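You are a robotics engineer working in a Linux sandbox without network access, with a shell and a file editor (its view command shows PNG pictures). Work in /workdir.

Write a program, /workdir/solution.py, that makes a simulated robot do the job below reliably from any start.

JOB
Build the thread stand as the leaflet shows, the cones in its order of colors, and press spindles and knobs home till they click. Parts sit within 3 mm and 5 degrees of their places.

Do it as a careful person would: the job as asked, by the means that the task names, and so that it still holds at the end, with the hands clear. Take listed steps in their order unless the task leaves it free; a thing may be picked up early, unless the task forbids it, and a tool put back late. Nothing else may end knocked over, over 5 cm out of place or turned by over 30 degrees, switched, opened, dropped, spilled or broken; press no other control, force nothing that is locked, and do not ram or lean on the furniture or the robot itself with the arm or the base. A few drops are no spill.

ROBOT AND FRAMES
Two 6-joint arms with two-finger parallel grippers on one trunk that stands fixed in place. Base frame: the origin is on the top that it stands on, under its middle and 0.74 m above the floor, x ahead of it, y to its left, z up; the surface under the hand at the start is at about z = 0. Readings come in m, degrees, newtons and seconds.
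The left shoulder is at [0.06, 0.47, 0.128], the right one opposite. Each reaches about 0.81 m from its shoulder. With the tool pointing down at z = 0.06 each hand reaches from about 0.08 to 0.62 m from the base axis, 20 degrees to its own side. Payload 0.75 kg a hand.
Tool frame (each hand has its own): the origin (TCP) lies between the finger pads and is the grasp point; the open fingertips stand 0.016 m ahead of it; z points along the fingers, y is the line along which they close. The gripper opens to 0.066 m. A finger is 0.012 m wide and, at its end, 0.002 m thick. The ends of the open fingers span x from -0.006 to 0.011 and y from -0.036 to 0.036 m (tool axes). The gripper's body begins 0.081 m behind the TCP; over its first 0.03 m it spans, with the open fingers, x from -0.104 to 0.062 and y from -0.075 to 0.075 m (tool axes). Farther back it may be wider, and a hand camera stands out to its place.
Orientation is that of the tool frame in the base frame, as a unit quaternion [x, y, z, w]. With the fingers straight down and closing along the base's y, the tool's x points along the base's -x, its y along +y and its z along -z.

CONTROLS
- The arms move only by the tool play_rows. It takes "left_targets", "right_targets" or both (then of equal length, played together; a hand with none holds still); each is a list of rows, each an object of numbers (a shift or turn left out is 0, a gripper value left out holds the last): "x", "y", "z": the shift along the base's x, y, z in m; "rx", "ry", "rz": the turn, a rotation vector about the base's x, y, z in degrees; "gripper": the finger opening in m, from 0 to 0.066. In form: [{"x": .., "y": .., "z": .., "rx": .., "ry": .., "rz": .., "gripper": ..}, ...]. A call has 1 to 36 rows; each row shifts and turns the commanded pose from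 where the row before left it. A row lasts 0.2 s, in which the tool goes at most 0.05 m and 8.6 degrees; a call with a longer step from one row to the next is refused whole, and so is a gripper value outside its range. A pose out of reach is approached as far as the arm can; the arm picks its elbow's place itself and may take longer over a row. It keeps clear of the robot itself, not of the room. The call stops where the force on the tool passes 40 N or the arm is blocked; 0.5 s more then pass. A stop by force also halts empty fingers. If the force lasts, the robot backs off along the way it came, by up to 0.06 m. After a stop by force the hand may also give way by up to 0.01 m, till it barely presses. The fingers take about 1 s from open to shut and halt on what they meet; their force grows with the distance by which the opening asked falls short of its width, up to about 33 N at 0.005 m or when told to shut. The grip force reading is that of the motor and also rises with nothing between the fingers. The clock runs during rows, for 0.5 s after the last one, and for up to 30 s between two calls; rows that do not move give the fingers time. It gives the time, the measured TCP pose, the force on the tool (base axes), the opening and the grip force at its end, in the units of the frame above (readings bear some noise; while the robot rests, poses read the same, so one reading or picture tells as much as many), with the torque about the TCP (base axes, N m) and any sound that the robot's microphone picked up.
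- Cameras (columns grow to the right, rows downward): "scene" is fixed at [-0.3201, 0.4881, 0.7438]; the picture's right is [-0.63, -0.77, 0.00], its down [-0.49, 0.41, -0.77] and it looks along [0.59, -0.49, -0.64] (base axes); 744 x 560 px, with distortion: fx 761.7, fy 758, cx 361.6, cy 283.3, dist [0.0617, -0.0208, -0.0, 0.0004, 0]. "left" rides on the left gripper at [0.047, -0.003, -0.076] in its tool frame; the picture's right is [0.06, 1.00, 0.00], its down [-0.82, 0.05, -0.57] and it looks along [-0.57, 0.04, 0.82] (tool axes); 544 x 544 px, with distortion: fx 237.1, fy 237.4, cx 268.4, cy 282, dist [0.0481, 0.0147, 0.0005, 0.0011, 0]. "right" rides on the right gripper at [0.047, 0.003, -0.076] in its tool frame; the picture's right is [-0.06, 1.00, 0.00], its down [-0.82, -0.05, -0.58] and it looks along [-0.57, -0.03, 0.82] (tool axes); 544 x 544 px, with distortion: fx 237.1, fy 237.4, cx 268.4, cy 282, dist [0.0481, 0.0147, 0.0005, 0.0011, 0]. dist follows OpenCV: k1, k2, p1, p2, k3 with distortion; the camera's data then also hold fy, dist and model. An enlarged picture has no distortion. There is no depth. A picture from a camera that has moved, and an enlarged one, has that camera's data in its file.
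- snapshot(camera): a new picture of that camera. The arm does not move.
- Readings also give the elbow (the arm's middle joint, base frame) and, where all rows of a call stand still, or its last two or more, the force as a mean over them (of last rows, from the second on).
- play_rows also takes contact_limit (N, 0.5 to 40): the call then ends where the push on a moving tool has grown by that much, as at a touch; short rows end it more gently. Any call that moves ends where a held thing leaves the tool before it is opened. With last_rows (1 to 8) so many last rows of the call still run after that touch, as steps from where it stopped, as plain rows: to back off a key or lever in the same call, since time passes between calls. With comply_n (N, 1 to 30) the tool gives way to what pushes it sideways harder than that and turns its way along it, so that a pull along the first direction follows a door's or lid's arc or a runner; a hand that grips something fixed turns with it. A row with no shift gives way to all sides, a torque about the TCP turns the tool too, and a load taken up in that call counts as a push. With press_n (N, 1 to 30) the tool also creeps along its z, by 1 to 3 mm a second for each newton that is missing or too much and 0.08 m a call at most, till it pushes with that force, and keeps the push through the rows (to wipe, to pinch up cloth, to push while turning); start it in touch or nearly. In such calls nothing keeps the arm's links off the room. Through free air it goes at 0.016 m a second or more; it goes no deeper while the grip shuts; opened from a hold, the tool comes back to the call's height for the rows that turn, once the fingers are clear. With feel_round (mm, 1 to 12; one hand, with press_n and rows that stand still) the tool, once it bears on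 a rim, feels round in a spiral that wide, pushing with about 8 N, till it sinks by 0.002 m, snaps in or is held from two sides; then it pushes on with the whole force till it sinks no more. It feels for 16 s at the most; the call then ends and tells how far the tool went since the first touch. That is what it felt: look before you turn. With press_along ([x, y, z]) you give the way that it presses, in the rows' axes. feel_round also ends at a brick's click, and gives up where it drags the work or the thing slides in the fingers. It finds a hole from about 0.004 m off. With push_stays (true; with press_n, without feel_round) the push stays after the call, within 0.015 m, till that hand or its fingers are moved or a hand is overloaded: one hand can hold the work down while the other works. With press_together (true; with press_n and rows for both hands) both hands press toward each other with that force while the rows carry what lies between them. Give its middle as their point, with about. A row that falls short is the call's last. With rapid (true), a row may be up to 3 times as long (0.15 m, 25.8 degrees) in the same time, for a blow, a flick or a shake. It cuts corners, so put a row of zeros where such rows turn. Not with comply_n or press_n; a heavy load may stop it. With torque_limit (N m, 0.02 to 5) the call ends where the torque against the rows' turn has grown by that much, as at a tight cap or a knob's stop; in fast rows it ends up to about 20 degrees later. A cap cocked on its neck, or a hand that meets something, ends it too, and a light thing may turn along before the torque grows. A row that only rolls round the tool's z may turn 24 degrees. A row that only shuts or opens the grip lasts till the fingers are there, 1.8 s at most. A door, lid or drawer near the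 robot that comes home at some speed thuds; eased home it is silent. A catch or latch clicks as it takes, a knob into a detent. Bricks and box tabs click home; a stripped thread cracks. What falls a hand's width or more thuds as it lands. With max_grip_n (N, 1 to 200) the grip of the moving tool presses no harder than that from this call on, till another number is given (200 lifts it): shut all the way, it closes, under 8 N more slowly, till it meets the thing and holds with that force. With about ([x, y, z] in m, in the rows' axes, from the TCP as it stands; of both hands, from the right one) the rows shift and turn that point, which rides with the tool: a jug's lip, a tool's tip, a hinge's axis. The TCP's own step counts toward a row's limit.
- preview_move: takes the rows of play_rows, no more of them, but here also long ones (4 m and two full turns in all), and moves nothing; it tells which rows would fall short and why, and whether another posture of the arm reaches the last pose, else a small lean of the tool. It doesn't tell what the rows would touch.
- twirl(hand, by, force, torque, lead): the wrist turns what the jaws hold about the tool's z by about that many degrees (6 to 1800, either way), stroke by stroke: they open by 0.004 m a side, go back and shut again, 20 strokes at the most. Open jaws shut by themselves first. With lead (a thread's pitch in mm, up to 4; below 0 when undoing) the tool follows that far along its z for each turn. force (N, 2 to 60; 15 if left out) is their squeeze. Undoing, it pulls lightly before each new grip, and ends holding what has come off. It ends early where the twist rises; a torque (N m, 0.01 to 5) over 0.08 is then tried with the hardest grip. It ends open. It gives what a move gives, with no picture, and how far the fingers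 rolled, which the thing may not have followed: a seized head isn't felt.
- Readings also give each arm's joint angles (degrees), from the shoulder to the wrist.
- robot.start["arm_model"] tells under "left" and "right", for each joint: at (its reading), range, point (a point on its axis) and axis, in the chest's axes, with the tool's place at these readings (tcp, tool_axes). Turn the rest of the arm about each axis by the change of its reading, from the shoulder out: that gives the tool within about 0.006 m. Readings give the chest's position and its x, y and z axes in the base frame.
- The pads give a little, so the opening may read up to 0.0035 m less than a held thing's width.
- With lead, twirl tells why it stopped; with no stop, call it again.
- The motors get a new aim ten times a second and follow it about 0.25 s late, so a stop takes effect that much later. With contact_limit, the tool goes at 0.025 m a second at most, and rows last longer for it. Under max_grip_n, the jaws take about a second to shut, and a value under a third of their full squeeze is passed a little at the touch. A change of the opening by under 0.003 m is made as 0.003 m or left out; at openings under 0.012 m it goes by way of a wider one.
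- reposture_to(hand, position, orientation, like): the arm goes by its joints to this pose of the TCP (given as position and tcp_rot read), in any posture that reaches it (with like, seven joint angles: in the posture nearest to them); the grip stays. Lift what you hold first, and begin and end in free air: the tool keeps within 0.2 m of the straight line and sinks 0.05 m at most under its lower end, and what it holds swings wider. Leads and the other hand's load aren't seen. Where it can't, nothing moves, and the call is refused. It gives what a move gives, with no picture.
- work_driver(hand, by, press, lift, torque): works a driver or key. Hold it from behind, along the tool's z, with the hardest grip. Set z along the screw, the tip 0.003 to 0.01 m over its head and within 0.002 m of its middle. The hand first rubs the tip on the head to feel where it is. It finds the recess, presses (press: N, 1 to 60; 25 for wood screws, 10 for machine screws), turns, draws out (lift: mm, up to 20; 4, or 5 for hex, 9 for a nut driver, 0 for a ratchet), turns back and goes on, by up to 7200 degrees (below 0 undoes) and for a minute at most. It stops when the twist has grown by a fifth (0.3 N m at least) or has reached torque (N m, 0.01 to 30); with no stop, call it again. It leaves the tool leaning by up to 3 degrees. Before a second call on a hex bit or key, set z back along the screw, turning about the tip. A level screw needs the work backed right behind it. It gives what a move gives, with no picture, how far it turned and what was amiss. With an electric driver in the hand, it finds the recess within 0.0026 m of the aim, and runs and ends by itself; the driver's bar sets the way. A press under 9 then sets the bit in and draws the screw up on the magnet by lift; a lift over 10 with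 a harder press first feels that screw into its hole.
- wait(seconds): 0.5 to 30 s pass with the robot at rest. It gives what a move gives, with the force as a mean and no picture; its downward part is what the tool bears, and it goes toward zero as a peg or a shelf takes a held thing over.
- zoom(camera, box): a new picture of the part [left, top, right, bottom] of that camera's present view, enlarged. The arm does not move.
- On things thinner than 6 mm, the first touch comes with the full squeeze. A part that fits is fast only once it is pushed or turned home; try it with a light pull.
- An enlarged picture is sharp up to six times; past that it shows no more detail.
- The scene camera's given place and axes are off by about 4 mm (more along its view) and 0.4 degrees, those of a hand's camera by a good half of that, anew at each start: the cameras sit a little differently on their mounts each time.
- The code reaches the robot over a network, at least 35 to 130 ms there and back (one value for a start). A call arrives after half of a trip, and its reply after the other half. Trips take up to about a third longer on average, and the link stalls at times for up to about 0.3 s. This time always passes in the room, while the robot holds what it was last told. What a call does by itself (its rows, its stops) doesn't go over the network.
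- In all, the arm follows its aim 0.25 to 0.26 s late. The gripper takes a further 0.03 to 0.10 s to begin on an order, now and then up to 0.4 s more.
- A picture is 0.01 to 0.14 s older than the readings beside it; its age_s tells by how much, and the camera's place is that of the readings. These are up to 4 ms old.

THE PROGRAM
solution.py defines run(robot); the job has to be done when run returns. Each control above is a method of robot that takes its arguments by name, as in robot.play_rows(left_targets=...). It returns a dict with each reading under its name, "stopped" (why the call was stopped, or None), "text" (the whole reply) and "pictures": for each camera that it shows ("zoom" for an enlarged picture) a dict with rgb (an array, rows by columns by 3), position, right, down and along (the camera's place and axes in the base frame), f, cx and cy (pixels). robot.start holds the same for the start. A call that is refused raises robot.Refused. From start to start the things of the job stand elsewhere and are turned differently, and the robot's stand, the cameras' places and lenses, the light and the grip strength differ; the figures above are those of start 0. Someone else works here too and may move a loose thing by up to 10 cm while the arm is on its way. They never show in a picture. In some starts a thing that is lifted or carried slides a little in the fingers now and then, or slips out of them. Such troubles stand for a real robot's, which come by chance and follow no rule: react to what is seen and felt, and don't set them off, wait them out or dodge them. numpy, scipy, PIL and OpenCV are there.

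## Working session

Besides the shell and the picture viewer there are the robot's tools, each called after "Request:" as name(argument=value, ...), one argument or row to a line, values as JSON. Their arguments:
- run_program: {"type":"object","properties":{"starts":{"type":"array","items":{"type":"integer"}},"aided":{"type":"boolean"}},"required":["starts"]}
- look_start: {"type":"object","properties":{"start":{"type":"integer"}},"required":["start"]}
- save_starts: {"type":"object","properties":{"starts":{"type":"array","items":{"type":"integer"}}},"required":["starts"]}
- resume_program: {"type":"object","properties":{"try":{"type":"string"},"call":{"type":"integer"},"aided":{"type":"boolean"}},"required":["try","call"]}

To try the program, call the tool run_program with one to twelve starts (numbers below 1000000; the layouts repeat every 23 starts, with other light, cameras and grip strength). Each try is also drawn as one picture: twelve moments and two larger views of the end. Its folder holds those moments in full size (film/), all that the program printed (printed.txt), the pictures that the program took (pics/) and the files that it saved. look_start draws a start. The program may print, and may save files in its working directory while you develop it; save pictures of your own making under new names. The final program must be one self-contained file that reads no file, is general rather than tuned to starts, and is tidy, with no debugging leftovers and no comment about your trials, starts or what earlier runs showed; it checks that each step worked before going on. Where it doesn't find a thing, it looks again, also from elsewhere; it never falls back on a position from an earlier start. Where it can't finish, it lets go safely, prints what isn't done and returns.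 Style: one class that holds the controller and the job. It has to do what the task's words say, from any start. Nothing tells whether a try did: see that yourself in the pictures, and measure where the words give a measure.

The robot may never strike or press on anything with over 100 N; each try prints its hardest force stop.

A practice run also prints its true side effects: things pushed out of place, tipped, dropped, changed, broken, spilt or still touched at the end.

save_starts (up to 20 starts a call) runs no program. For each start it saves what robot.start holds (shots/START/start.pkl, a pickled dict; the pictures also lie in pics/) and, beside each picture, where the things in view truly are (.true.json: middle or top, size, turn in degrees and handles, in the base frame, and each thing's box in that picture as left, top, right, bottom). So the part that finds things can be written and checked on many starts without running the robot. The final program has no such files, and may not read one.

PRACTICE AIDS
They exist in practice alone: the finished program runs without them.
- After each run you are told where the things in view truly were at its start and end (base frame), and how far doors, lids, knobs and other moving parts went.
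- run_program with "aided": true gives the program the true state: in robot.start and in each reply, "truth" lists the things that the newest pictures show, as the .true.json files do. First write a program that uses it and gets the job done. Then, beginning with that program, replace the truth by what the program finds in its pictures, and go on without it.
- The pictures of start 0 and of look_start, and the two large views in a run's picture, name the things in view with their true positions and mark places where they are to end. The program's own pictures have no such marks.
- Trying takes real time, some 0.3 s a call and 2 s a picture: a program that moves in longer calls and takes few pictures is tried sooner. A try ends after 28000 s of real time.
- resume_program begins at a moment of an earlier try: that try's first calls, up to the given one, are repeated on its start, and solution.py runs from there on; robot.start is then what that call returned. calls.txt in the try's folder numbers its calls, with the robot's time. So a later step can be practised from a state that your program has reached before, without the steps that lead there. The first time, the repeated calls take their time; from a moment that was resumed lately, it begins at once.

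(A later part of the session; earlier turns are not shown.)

Request:
run_program(
  starts=[38,39,40,41,42,44,45,46],
)

```text
start 38: the program ran to its end; ended at 1137 s after 710 calls; force stops 0; side effects: none; picture: runs/044_start38/film.png
truly, at the start (base frame, m): thread stand base middle [0.265, 0.002, 0.011], turned -89.0 degrees; felt pad middle [0.152, -0.108, 0.005], turned -59.0 degrees; embroidery cone middle [0.228, -0.298, 0.035], turned -3.0 degrees; felt pad middle [0.439, -0.246, 0.005], turned 112.0 degrees; embroidery cone middle [0.366, 0.18, 0.035], turned 130.0 degrees; felt pad middle [0.391, -0.167, 0.005], turned 111.0 degrees; embroidery cone middle [0.367, 0.059, 0.035], turned 154.0 degrees; felt pad middle [0.376, -0.339, 0.005], turned 23.0 degrees; embroidery cone middle [0.286, 0.333, 0.035], turned -82.0 degrees; thread guide bar middle [0.459, -0.038, 0.017], turned -87.0 degrees; guide post middle [0.182, 0.355, 0.091], turned -69.0 degrees; guide post middle [0.214, 0.271, 0.091], turned -69.0 degrees; spindle middle [0.14, 0.339, 0.053], turned -69.0 degrees; spindle middle [0.157, 0.297, 0.053], turned -69.0 degrees; spindle middle [0.173, 0.255, 0.053], turned -69.0 degrees; spindle middle [0.198, 0.313, 0.053], turned -69.0 degrees
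truly, at the end (base frame, m): thread stand base middle [0.265, 0.002, 0.011], turned -89.0 degrees; felt pad middle [0.269, 0.096, 0.026], turned -38.0 degrees; embroidery cone middle [0.269, 0.094, 0.066], turned -19.0 degrees; felt pad middle [0.272, -0.03, 0.026], turned 145.0 degrees; embroidery cone middle [0.271, 0.032, 0.066], turned 66.0 degrees; felt pad middle [0.273, -0.091, 0.026], turned 128.0 degrees; embroidery cone middle [0.272, -0.03, 0.066], turned 124.0 degrees; felt pad middle [0.27, 0.033, 0.026], turned -58.0 degrees; embroidery cone middle [0.274, -0.092, 0.066], turned -75.0 degrees; thread guide bar middle [0.271, 0.002, 0.161], turned -89.0 degrees; guide post middle [0.268, 0.15, 0.092], turned -74.0 degrees; guide post middle [0.275, -0.146, 0.092], turned -147.0 degrees; spindle middle [0.272, -0.029, 0.054], turned -147.0 degrees; spindle middle [0.27, 0.033, 0.054], turned -12.0 degrees; spindle middle [0.273, -0.091, 0.054], turned 160.0 degrees; spindle middle [0.269, 0.095, 0.054], turned -31.0 degrees
[346 586s] pad 3 did not go in
finished calls 710 cpu 85

start 39: the program ran to its end; ended at 1214 s after 738 calls; force stops 0; side effects: none; picture: runs/044_start39/film.png
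truly, at the start (base frame, m): thread stand base middle [0.271, 0.08, 0.011], turned 91.0 degrees; felt pad middle [0.48, -0.179, 0.005], turned -32.0 degrees; embroidery cone middle [0.391, 0.043, 0.035], turned -100.0 degrees; felt pad middle [0.09, -0.265, 0.005], turned 85.0 degrees; embroidery cone middle [0.369, 0.183, 0.035], turned -121.0 degrees; felt pad middle [0.35, -0.293, 0.005], turned -153.0 degrees; embroidery cone middle [0.337, -0.129, 0.035], turned -1.0 degrees; felt pad middle [0.264, -0.158, 0.005], turned 22.0 degrees; embroidery cone middle [0.044, 0.196, 0.035], turned -24.0 degrees; thread guide bar middle [0.453, 0.03, 0.017], turned -90.0 degrees; guide post middle [0.323, 0.381, 0.091], turned -107.0 degrees; guide post middle [0.297, 0.295, 0.091], turned -107.0 degrees; spindle middle [0.281, 0.394, 0.053], turned -107.0 degrees; spindle middle [0.268, 0.351, 0.053], turned -107.0 degrees; spindle middle [0.255, 0.308, 0.053], turned -107.0 degrees; spindle middle [0.31, 0.338, 0.053], turned -107.0 degrees
truly, at the end (base frame, m): thread stand base middle [0.271, 0.08, 0.011], turned 91.0 degrees; felt pad middle [0.266, -0.013, 0.026], turned -15.0 degrees; embroidery cone middle [0.267, -0.014, 0.066], turned -114.0 degrees; felt pad middle [0.266, 0.049, 0.026], turned -64.0 degrees; embroidery cone middle [0.266, 0.05, 0.066], turned -125.0 degrees; felt pad middle [0.263, 0.172, 0.026], turned -62.0 degrees; embroidery cone middle [0.265, 0.11, 0.066], turned -28.0 degrees; felt pad middle [0.264, 0.11, 0.026], turned 112.0 degrees; embroidery cone middle [0.263, 0.172, 0.066], turned 7.0 degrees; thread guide bar middle [0.265, 0.08, 0.161], turned -89.0 degrees; guide post middle [0.261, 0.228, 0.092], turned -136.0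 degrees; guide post middle [0.268, -0.068, 0.092], turned -138.0 degrees; spindle middle [0.267, -0.013, 0.054], turned -154.0 degrees; spindle middle [0.264, 0.111, 0.054], turned -147.0 degrees; spindle middle [0.265, 0.049, 0.054], turned -164.0 degrees; spindle middle [0.263, 0.173, 0.054], turned -34.0 degrees

finished calls 738 cpu 127

start 40: the program ran to its end; ended at 1292 s after 834 calls; force stops 0; side effects: none; picture: runs/044_start40/film.png
truly, at the start (base frame, m): thread stand base middle [0.275, 0.015, 0.011], turned 90.0 degrees; felt pad middle [0.392, -0.265, 0.005], turned -91.0 degrees; embroidery cone middle [0.417, 0.26, 0.035], turned -44.0 degrees; felt pad middle [0.155, -0.309, 0.005], turned 57.0 degrees; embroidery cone middle [0.306, 0.336, 0.035], turned -85.0 degrees; felt pad middle [0.296, -0.281, 0.005], turned 55.0 degrees; embroidery cone middle [0.37, -0.121, 0.035], turned 135.0 degrees; felt pad middle [0.31, -0.423, 0.005], turned -110.0 degrees; embroidery cone middle [0.404, 0.138, 0.035], turned 56.0 degrees; thread guide bar middle [0.465, 0.0, 0.017], turned -90.0 degrees; guide post middle [0.19, 0.354, 0.091], turned -95.0 degrees; guide post middle [0.183, 0.264, 0.091], turned -95.0 degrees; spindle middle [0.146, 0.357, 0.053], turned -95.0 degrees; spindle middle [0.143, 0.313, 0.053], turned -95.0 degrees; spindle middle [0.139, 0.268, 0.053], turned -95.0 degrees; spindle middle [0.186, 0.309, 0.053], turned -95.0 degrees
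truly, at the end (base frame, m): thread stand base middle [0.275, 0.015, 0.011], turned 90.0 degrees; felt pad middle [0.268, -0.016, 0.026], turned -3.0 degrees; embroidery cone middle [0.269, -0.078, 0.066], turned -87.0 degrees; felt pad middle [0.268, -0.077, 0.026], turned 58.0 degrees; embroidery cone middle [0.269, -0.016, 0.066], turned -128.0 degrees; felt pad middle [0.268, 0.047, 0.026], turned -39.0 degrees; embroidery cone middle [0.269, 0.046, 0.066], turned 165.0 degrees; felt pad middle [0.269, 0.108, 0.026], turned 8.0 degrees; embroidery cone middle [0.27, 0.108, 0.066], turned 38.0 degrees; thread guide bar middle [0.269, 0.015, 0.161], turned -90.0 degrees; guide post middle [0.269, 0.163, 0.092], turned -102.0 degrees; guide post middle [0.268, -0.133, 0.092], turned -102.0 degrees; spindle middle [0.269, 0.046, 0.054], turned -144.0 degrees; spindle middle [0.269, -0.016, 0.054], turned -180.0 degrees; spindle middle [0.268, -0.078, 0.054], turned 176.0 degrees; spindle middle [0.269, 0.108, 0.054], turned -34.0 degrees
[107 213s] spindle 3 did not go in; [133 242s] spindle 3 did not go in; [147 257s] spindle 3 did not go in; [197 330s] spindle 4 did not go in; [627 981s] post 1 did not go in; [646 1001s] post 1 did not go in
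finished calls 834 cpu 126

start 41: the program ran to its end; ended at 1150 s after 697 calls; force stops 0; side effects: none; picture: runs/044_start41/film.png
truly, at the start (base frame, m): thread stand base middle [0.224, -0.05, 0.011], turned -90.0 degrees; felt pad middle [0.195, -0.418, 0.005], turned 65.0 degrees; embroidery cone middle [0.035, 0.125, 0.035], turned 122.0 degrees; felt pad middle [0.199, -0.264, 0.005], turned -16.0 degrees; embroidery cone middle [0.411, 0.137, 0.035], turned -62.0 degrees; felt pad middle [0.393, -0.44, 0.005], turned -98.0 degrees; embroidery cone middle [0.047, -0.112, 0.035], turned 5.0 degrees; felt pad middle [0.336, -0.344, 0.005], turned 90.0 degrees; embroidery cone middle [0.306, -0.131, 0.035], turned 177.0 degrees; thread guide bar middle [0.408, -0.098, 0.017], turned -94.0 degrees; guide post middle [0.233, 0.334, 0.091], turned -101.0 degrees; guide post middle [0.216, 0.245, 0.091], turned -101.0 degrees; spindle middle [0.19, 0.342, 0.053], turned -101.0 degrees; spindle middle [0.181, 0.298, 0.053], turned -101.0 degrees; spindle middle [0.173, 0.254, 0.053], turned -101.0 degrees; spindle middle [0.225, 0.29, 0.053], turned -101.0 degrees
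truly, at the end (base frame, m): thread stand base middle [0.224, -0.05, 0.011], turned -90.0 degrees; felt pad middle [0.23, -0.143, 0.026], turned 98.0 degrees; embroidery cone middle [0.23, 0.043, 0.066], turned 128.0 degrees; felt pad middle [0.23, -0.082, 0.026], turned -9.0 degrees; embroidery cone middle [0.23, -0.019, 0.066], turned -78.0 degrees; felt pad middle [0.23, -0.019, 0.026], turned -37.0 degrees; embroidery cone middle [0.229, -0.082, 0.066], turned -12.0 degrees; felt pad middle [0.23, 0.042, 0.026], turned 6.0 degrees; embroidery cone middle [0.23, -0.143, 0.066], turned -165.0 degrees; thread guide bar middle [0.23, -0.05, 0.161], turned -90.0 degrees; guide post middle [0.23, 0.098, 0.092], turned -129.0 degrees; guide post middle [0.23, -0.198, 0.092], turned -163.0 degrees; spindle middle [0.23, -0.081, 0.054], turned -141.0 degrees; spindle middle [0.23, -0.019, 0.054], turned -157.0 degrees; spindle middle [0.23, -0.143, 0.054], turned 142.0 degrees; spindle middle [0.23, 0.043, 0.054], turned -39.0 degrees
[101 214s] spindle 3 did not go in; [151 292s] spindle 2 did not go in; [520 851s] post 1 did not go in
finished calls 697 cpu 94

start 42: the program ran to its end; ended at 1164 s after 728 calls; force stops 0; side effects: none; picture: runs/044_start42/film.png
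truly, at the start (base frame, m): thread stand base middle [0.131, 0.05, 0.011], turned 89.0 degrees; felt pad middle [0.076, -0.258, 0.005], turned 23.0 degrees; embroidery cone middle [0.28, 0.19, 0.035], turned 12.0 degrees; felt pad middle [0.349, -0.12, 0.005], turned -83.0 degrees; embroidery cone middle [0.352, 0.325, 0.035], turned -163.0 degrees; felt pad middle [0.195, -0.225, 0.005], turned -80.0 degrees; embroidery cone middle [0.274, -0.272, 0.035], turned -155.0 degrees; felt pad middle [0.436, -0.283, 0.005], turned -10.0 degrees; embroidery cone middle [0.292, -0.027, 0.035], turned -112.0 degrees; thread guide bar middle [0.4, 0.086, 0.017], turned -92.0 degrees; guide post middle [0.274, 0.428, 0.091], turned -105.0 degrees; guide post middle [0.251, 0.341, 0.091], turned -105.0 degrees; spindle middle [0.232, 0.439, 0.053], turned -105.0 degrees; spindle middle [0.22, 0.396, 0.053], turned -105.0 degrees; spindle middle [0.208, 0.352, 0.053], turned -105.0 degrees; spindle middle [0.263, 0.384, 0.053], turned -105.0 degrees
truly, at the end (base frame, m): thread stand base middle [0.131, 0.05, 0.011], turned 89.0 degrees; felt pad middle [0.125, 0.081, 0.026], turned -117.0 degrees; embroidery cone middle [0.124, -0.044, 0.066], turned -15.0 degrees; felt pad middle [0.126, 0.142, 0.026], turned -174.0 degrees; embroidery cone middle [0.125, 0.019, 0.066], turned 132.0 degrees; felt pad middle [0.124, -0.043, 0.026], turned -113.0 degrees; embroidery cone middle [0.126, 0.081, 0.066], turned -138.0 degrees; felt pad middle [0.125, 0.02, 0.026], turned 44.0 degrees; embroidery cone middle [0.126, 0.144, 0.066], turned -129.0 degrees; thread guide bar middle [0.125, 0.05, 0.161], turned -91.0 degrees; guide post middle [0.124, -0.098, 0.092], turned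 -170.0 degrees; guide post middle [0.127, 0.198, 0.092], turned -145.0 degrees; spindle middle [0.124, -0.043, 0.054], turned -170.0 degrees; spindle middle [0.125, 0.081, 0.054], turned -169.0 degrees; spindle middle [0.125, 0.019, 0.054], turned -175.0 degrees; spindle middle [0.126, 0.143, 0.054], turned -49.0 degrees
[373 630s] pad 3 did not go in
finished calls 728 cpu 109

start 44: the program ran to its end; ended at 1218 s after 792 calls; force stops 0; side effects: none; picture: runs/044_start44/film.png
truly, at the start (base frame, m): thread stand base middle [0.304, -0.022, 0.011], turned -90.0 degrees; felt pad middle [0.138, -0.24, 0.005], turned 99.0 degrees; embroidery cone middle [0.078, 0.112, 0.035], turned 91.0 degrees; felt pad middle [0.405, -0.148, 0.005], turned -4.0 degrees; embroidery cone middle [0.302, 0.203, 0.035], turned -27.0 degrees; felt pad middle [0.255, -0.286, 0.005], turned -98.0 degrees; embroidery cone middle [0.434, -0.232, 0.035], turned -170.0 degrees; felt pad middle [0.363, -0.324, 0.005], turned 89.0 degrees; embroidery cone middle [0.39, 0.254, 0.035], turned 143.0 degrees; thread guide bar middle [0.466, 0.035, 0.017], turned -89.0 degrees; guide post middle [0.253, 0.381, 0.091], turned -100.0 degrees; guide post middle [0.238, 0.292, 0.091], turned -100.0 degrees; spindle middle [0.21, 0.388, 0.053], turned -100.0 degrees; spindle middle [0.202, 0.343, 0.053], turned -100.0 degrees; spindle middle [0.195, 0.299, 0.053], turned -100.0 degrees; spindle middle [0.245, 0.336, 0.053], turned -100.0 degrees
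truly, at the end (base frame, m): thread stand base middle [0.304, -0.022, 0.011], turned -90.0 degrees; felt pad middle [0.31, 0.009, 0.026], turned -42.0 degrees; embroidery cone middle [0.309, 0.071, 0.066], turned 110.0 degrees; felt pad middle [0.311, -0.115, 0.026], turned 70.0 degrees; embroidery cone middle [0.309, 0.009, 0.066], turned -45.0 degrees; felt pad middle [0.31, -0.053, 0.026], turned -80.0 degrees; embroidery cone middle [0.311, -0.053, 0.066], turned -116.0 degrees; felt pad middle [0.31, 0.071, 0.026], turned -21.0 degrees; embroidery cone middle [0.31, -0.115, 0.066], turned 53.0 degrees; thread guide bar middle [0.31, -0.022, 0.161], turned -90.0 degrees; guide post middle [0.31, 0.126, 0.092], turned -130.0 degrees; guide post middle [0.311, -0.17, 0.092], turned -34.0 degrees; spindle middle [0.31, -0.053, 0.054], turned -135.0 degrees; spindle middle [0.31, 0.009, 0.054], turned -149.0 degrees; spindle middle [0.31, -0.115, 0.054], turned 166.0 degrees; spindle middle [0.31, 0.071, 0.054], turned -33.0 degrees
[127 253s] spindle 4 did not go in; [286 479s] pad 1 did not go in; [541 863s] base is not where it was; [547 867s] base is not where it was; [553 872s] base is not where it was; [559 878s] base is not where it was; [565 884s] base is not where it was; [687 1069s] bar did not go in
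finished calls 792 cpu 108

start 45: the program ran to its end; ended at 1122 s after 683 calls; force stops 0; side effects: none; picture: runs/044_start45/film.png
truly, at the start (base frame, m): thread stand base middle [0.196, 0.039, 0.011], turned 117.0 degrees; felt pad middle [0.286, -0.424, 0.005], turned 7.0 degrees; embroidery cone middle [0.379, 0.067, 0.035], turned 136.0 degrees; felt pad middle [0.129, -0.297, 0.005], turned 38.0 degrees; embroidery cone middle [0.406, 0.279, 0.035], turned 120.0 degrees; felt pad middle [0.297, -0.34, 0.005], turned -60.0 degrees; embroidery cone middle [0.094, -0.174, 0.035], turned 75.0 degrees; felt pad middle [0.426, -0.211, 0.005], turned -119.0 degrees; embroidery cone middle [0.122, 0.309, 0.035], turned -76.0 degrees; thread guide bar middle [0.454, 0.001, 0.017], turned -88.0 degrees; guide post middle [0.299, 0.354, 0.091], turned -73.0 degrees; guide post middle [0.326, 0.268, 0.091], turned -73.0 degrees; spindle middle [0.257, 0.34, 0.053], turned -73.0 degrees; spindle middle [0.27, 0.297, 0.053], turned -73.0 degrees; spindle middle [0.284, 0.254, 0.053], turned -73.0 degrees; spindle middle [0.312, 0.311, 0.053], turned -73.0 degrees
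truly, at the end (base frame, m): thread stand base middle [0.196, 0.039, 0.011], turned 117.0 degrees; felt pad middle [0.177, 0.064, 0.026], turned -50.0 degrees; embroidery cone middle [0.233, -0.047, 0.066], turned 108.0 degrees; felt pad middle [0.232, -0.047, 0.026], turned 46.0 degrees; embroidery cone middle [0.204, 0.008, 0.066], turned 105.0 degrees; felt pad middle [0.148, 0.119, 0.026], turned -158.0 degrees; embroidery cone middle [0.176, 0.065, 0.066], turned 85.0 degrees; felt pad middle [0.204, 0.008, 0.026], turned -14.0 degrees; embroidery cone middle [0.147, 0.119, 0.066], turned -78.0 degrees; thread guide bar middle [0.19, 0.036, 0.161], turned -63.0 degrees; guide post middle [0.257, -0.096, 0.092], turned -123.0 degrees; guide post middle [0.123, 0.168, 0.092], turned -110.0 degrees; spindle middle [0.148, 0.119, 0.054], turned -99.0 degrees; post knob middle [0.257, -0.096, 0.175], turned -107.0 degrees; post knob middle [0.123, 0.168, 0.175], turned 81.0 degrees; parts block middle [0.29, 0.303, 0.012], turned -72.0 degrees
[155 300s] spindle 3 did not go in
finished calls 683 cpu 86

start 46: the program ran to its end; ended at 1032 s after 647 calls; force stops 0; side effects: none; picture: runs/044_start46/film.png
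truly, at the start (base frame, m): thread stand base middle [0.269, 0.007, 0.011], turned -92.0 degrees; felt pad middle [0.379, -0.1, 0.005], turned 95.0 degrees; embroidery cone middle [0.373, 0.015, 0.035], turned 2.0 degrees; felt pad middle [0.424, -0.404, 0.005], turned -24.0 degrees; embroidery cone middle [0.104, 0.11, 0.035], turned 20.0 degrees; felt pad middle [0.418, -0.273, 0.005], turned 145.0 degrees; embroidery cone middle [0.393, -0.185, 0.035], turned -100.0 degrees; felt pad middle [0.02, -0.132, 0.005], turned 139.0 degrees; embroidery cone middle [0.255, -0.258, 0.035], turned 167.0 degrees; thread guide bar middle [0.449, 0.023, 0.017], turned -87.0 degrees; guide post middle [0.281, 0.314, 0.091], turned -117.0 degrees; guide post middle [0.241, 0.233, 0.091], turned -117.0 degrees; spindle middle [0.242, 0.334, 0.053], turned -117.0 degrees; spindle middle [0.222, 0.293, 0.053], turned -117.0 degrees; spindle middle [0.202, 0.253, 0.053], turned -117.0 degrees; spindle middle [0.261, 0.274, 0.053], turned -117.0 degrees
truly, at the end (base frame, m): thread stand base middle [0.269, 0.007, 0.011], turned -92.0 degrees; felt pad middle [0.273, -0.087, 0.026], turned 28.0 degrees; embroidery cone middle [0.279, 0.099, 0.066], turned 5.0 degrees; felt pad middle [0.277, 0.037, 0.026], turned -94.0 degrees; embroidery cone middle [0.276, 0.037, 0.066], turned 12.0 degrees; felt pad middle [0.275, -0.024, 0.026], turned 129.0 degrees; embroidery cone middle [0.275, -0.024, 0.066], turned -61.0 degrees; felt pad middle [0.279, 0.1, 0.026], turned -158.0 degrees; embroidery cone middle [0.272, -0.085, 0.066], turned -178.0 degrees; thread guide bar middle [0.275, 0.006, 0.161], turned -92.0 degrees; guide post middle [0.271, -0.141, 0.092], turned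 -138.0 degrees; guide post middle [0.28, 0.155, 0.092], turned -126.0 degrees; spindle middle [0.272, -0.086, 0.054], turned -125.0 degrees; spindle middle [0.276, 0.038, 0.054], turned -150.0 degrees; spindle middle [0.274, -0.024, 0.054], turned -162.0 degrees; spindle middle [0.278, 0.1, 0.054], turned -36.0 degrees

finished calls 647 cpu 88
```

```bash
cd /workdir && ls && wc -l src/* && cat build.sh && ls tries* 2>/dev/null | tail
```

```text
__pycache__
build.sh
exp
pics
runs
shots
solution.py
src
start0
tmp
    99 src/00_head.py
   124 src/10_math.py
   101 src/20_shapes.py
   184 src/30_vision.py
    84 src/40_spot.py
   118 src/45_stray.py
   395 src/50_class.py
   198 src/60_find.py
   184 src/70_plan.py
   322 src/75_handle.py
   123 src/80_job.py
     4 src/99_run.py
  1936 total
#!/bin/bash
cd /workdir
if [ -n "$1" ]; then cat $(ls src/*.py | grep -v 99_) exp/dev.py "$@" > solution.py; else cat src/*.py | grep -v '# dev$' > solution.py; fi
python3 -m py_compile solution.py && wc -l solution.py
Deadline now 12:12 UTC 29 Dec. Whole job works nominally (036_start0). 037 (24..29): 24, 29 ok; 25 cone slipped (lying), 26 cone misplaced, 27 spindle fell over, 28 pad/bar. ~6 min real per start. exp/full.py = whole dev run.
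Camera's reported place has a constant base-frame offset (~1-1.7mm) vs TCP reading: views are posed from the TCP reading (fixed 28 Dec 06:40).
```

```bash
cd /workdir && python3 tmp/stat.py 044; cat tmp/stat.py; cat tmp/lg.sh
```

```text
spindle 32 tries ['4@20', '2@10', '2@30', '2@20', '2@20', '2@10'] short []
   contact err pct50,90,max [0.9 1.7 3.2]
   hold shares [49. 50. 50. 53. 55. 56. 59. 59. 59. 60.]  seat shares [70. 70. 70. 72. 73. 73.] z [0.2 0.8 1.2 1.6 1.9]
pad 32 tries ['2@0', '2@0', '2@10'] short [3.2]
   contact err pct50,90,max [0.7 1.4 1.5]
   hold shares [43. 44. 46. 46. 46. 49. 50. 51. 51. 52.]  seat shares [59. 61. 61. 65. 65. 67.] z [-0.4 -0.3 -0.1  0.1  0.4]
cone 32 tries [] short []
   contact err pct50,90,max [0.8 1.5 3. ]
   hold shares [79. 79. 80. 81. 81. 82. 82. 83. 83. 83.]  seat shares [82. 84. 85. 86. 87. 88.] z [-0.6 -0.3  0.   0.5  0.8]
post 17 tries ['3@30'] short [2.4, 2.2]
   contact err pct50,90,max [0.7 1.9 2.2]
   hold shares [58. 61. 61. 66. 66. 68. 68. 69. 70. 71.]  seat shares [64. 69. 70. 72. 76. 76.] z [0.6 0.6 1.2 1.7 1.9]
bar 8 tries ['2@20'] short []
   contact err pct50,90,max [0.6 1.3 1.4]
   hold shares [79. 83. 84. 84. 85. 85. 85. 85. 85. 86.]  seat shares [83. 87. 87. 88. 90. 91.] z [0.  0.2 0.4 0.6 0.6]
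knob 16 tries [] short []
   contact err pct50,90,max [0.6 1.1 1.9]
   hold shares [65. 66. 70. 70. 70. 70. 71. 71. 72. 73.]  seat shares [75. 75. 76. 76. 76. 77.] z [-0.5 -0.3  0.   0.3  0.5]
start38 233 l 10 [44.8  1.2] at z -0.79 swing [1.29, 0.02, -0.01] w [44.8, 44.8, 44.8]
start38 275 r 0 [44.8  1.3] at z -1.21 swing [1.01, 0.04, -0.3] w [44.8, 44.8, 44.8]
start38 320 r 0 [43.5  0.3] at z 1.15 swing [-0.51, -0.04, 4.3, 1.77, 0.26, -0.45] w [43.5, 43.5, 43.2, 43.5, 43.5, 43.5]
start38 373 r 0 [43.2  1.2] at z -0.78 swing [-0.98, -0.19, 0.41] w [43.2, 43.2, 43.2]
start39 236 r 0 [44.9  0.8] at z -0.48 swing [1.0, -0.35] w [44.9, 44.9]
start39 275 l 0 [43.7  2.9] at z 0.21 swing [0.96, 0.22, 4.36] w [43.7, 43.7, 43.7]
start39 305 r 0 [44.6  1.3] at z -0.74 swing [1.36, -0.61] w [44.6, 44.6]
start39 329 l 0 [44.6  1.1] at z -0.41 swing [-0.48, -0.24, 0.18] w [44.6, 44.6, 44.6]
start39 359 r 0 [43.7  1.7] at z -0.56 swing [0.57, 0.26, -0.23] w [43.7, 43.7, 43.7]
start39 395 r 0 [44.4  1.9] at z 1.24 swing [1.24, -0.71, 0.4] w [44.4, 44.4, 44.4]
start40 322 r 0 [44.   2.1] at z 0.7 swing [1.5, -0.01] w [44.0, 44.0]
start40 345 l 0 [44.6  1.5] at z -1.16 swing [0.27, -0.22, 4.3] w [44.6, 44.6, 44.6]
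start40 373 r 0 [43.5  2.1] at z -0.41 swing [0.4, -0.19, -0.99] w [43.5, 43.5, 43.2]
start40 405 r 0 [44.8  1.6] at z 0.8 swing [0.93, 0.37, -0.37] w [44.8, 44.8, 44.8]
start40 436 r 0 [44.   1.7] at z 0.36 swing [1.04, 0.49, -0.23] w [44.0, 44.0, 44.0]
start41 266 r 0 [44.4  0.8] at z 0.17 swing [0.77, -0.3, -0.71] w [44.4, 44.4, 44.4]
start41 295 r 0 [44.4  1.1] at z 0.72 swing [0.84, 0.05, -0.02] w [44.4, 44.4, 44.4]
start41 324 r 0 [44.8  1.5] at z 0.5 swing [0.92, 0.1, -0.14] w [44.4, 44.4, 44.4]
start41 353 r 0 [43.4  1.2] at z -0.86 swing [-0.44, 0.08, 0.15] w [43.4, 43.4, 43.4]
start42 244 r 0 [44.5  2.2] at z -0.06 swing [0.14, 0.31] w [44.5, 44.5]
start42 267 l 0 [44.7  1.4] at z -1.39 swing [1.3, -0.64, 4.99] w [44.7, 44.7, 44.5]
start42 297 r 0 [44.7  2.4] at z 1.26 swing [0.04, 0.92, 0.02] w [44.5, 44.5, 44.5]
start42 338 r 0 [43.7  2.2] at z 0.19 swing [0.68, -0.27, -7.24, 0.19, -0.28, 0.55] w [43.7, 43.7, 43.7, 43.7, 43.7, 43.7]
start42 393 r 0 [44.7  2.5] at z 1.07 swing [0.12, -0.27, 1.46] w [44.7, 44.7, 44.7]
start44 258 r 10 [44.6  1.6] at z -0.77 swing [0.78, -0.68, 8.86, 1.23, 0.25, 0.01] w [44.6, 44.6, 44.6, 44.6, 44.6, 44.6]
start44 303 r 0 [45.1  1.4] at z 1.02 swing [0.85, 0.07, -0.28] w [44.9, 44.9, 44.9]
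start44 331 r 0 [43.7  2.2] at z 0.31 swing [0.8, 0.3, -0.26] w [43.7, 43.7, 43.7]
start44 364 r 0 [44.2  1.7] at z 1.23 swing [0.43, -0.04, -0.2] w [44.2, 44.2, 44.2]
start45 248 r 10 [44.8  1.2] at z 0.47 swing [0.34, -0.17, 0.1] w [44.8, 44.8, 44.8]
start45 279 r 0 [44.4  1.8] at z 1.69 swing [1.02, -0.19, 5.65] w [44.4, 44.4, 44.4]
start45 308 r 0 [44.8  1.2] at z 1.26 swing [0.97, -0.52, 0.16] w [44.8, 44.8, 44.8]
start45 338 r 0 [44.8  1.7] at z -0.03 swing [0.46, -0.15, -0.01] w [44.4, 44.4, 44.4]
start46 233 l 10 [44.5  0.9] at z 1.47 swing [-0.28, -0.04, -0.01] w [44.5, 44.5, 44.5]
start46 264 r 0 [44.5  1.5] at z -0.72 swing [0.63, 0.1, -0.3] w [44.5, 44.5, 44.5]
start46 293 r 0 [44.5  0.8] at z 0.4 swing [-0.56, 0.09, -3.46] w [44.5, 44.5, 44.5]
start46 331 r 0 [44.8  1. ] at z -0.09 swing [0.78, 0.42, -0.24] w [44.8, 44.8, 44.8]
import re,sys,glob,numpy as np
np.set_printoptions(precision=1,suppress=True,linewidth=200)
from collections import defaultdict
tries=defaultdict(list); pads=[]; holds=defaultdict(list); low=defaultdict(list); seat=defaultdict(list)
def nums(s): return [float(x) for x in re.findall(r'-?\d+\.?\d*(?:e-?\d+)?',s)]
kind=lambda n: n.split()[1] if 'cone' in n else n.split()[0]
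for f in sorted(sum((glob.glob(f'/workdir/runs/{p}*/log.txt') for p in sys.argv[1:]),[])):
    cur=None; last=''
    for l in open(f):
        m=re.match(r'\[(\d+) \d+s\] +(.*)',l)
        if not m: continue
        t=m[2]
        if t.startswith('pick'):
            n=re.match(r'pick (.*?) (left|right) lean (\d+)',t); cur=Rec=dict(run=f.split('/')[-2][4:],call=m[1],name=n[1],hand=n[2],lean=int(n[3]),tries=[],holds=[]); tries[kind(n[1])].append(cur)
        elif t.startswith('try'): cur['tries'].append([nums(x) for x in re.findall(r'\[(.*?)\]',t)])
        elif t.startswith('width'): cur['w']=nums(t)
        elif t.startswith('at grasp'): cur['at']=nums(t)
        elif t.startswith('hold'): cur['holds'].append(nums(t.split(cur['name'])[1]) if cur['name'] in t else [0]*9)
        elif t.startswith('lowered'): cur['low']=nums(t.split('F')[0])[-1]
        elif t.startswith('measure') and last.startswith('lowered'): cur['seat']=nums(t.split(cur['name'])[1])[:5]
        last=t
for k,v in tries.items():
    v=[c for c in v if c['tries']]
    print(k,len(v),'tries',[f"{len(c['tries'])}@{c['lean']}" for c in v if len(c['tries'])>1],'short',[round(c['low'],1) for c in v if c.get('low',0)>2])
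    e=np.array([np.hypot(*(np.array(t[1])[:2])) for c in v for t in c['tries']]); print('   contact err pct50,90,max',np.percentile(e,[50,90,100]))
    print('   hold shares',np.sort([h[0] for c in v for h in c['holds']])[:10]*100,' seat shares',np.sort([c['seat'][0] for c in v if 'seat' in c])[:6]*100, 'z',np.percentile([c['seat'][4] for c in v if 'seat' in c],[0,10,50,90,100]))
for c in tries['pad']:
    if 'w' in c: print(c['run'],c['call'],c['hand'][0],c['lean'],np.array(c['w']),'at z',c['at'][2],'swing',[h[5] for h in c['holds']],'w',[h[-1] for h in c['holds']])
#!/bin/bash
# lg.sh RUN from to [pattern to exclude]
awk -v a=$2 -v b=$3 '{c=substr($1,2)+0; if(c>=a&&c<=b) print}' /workdir/runs/$1/log.txt | grep -vE "checkpoint${4:+|$4}" | sed -E '/measure|inspected|likely/s/\] \[[^]]*\]$/]/; s/  +/ /g; s/\[ /[/g' | cut -c1-${W:-140}
```

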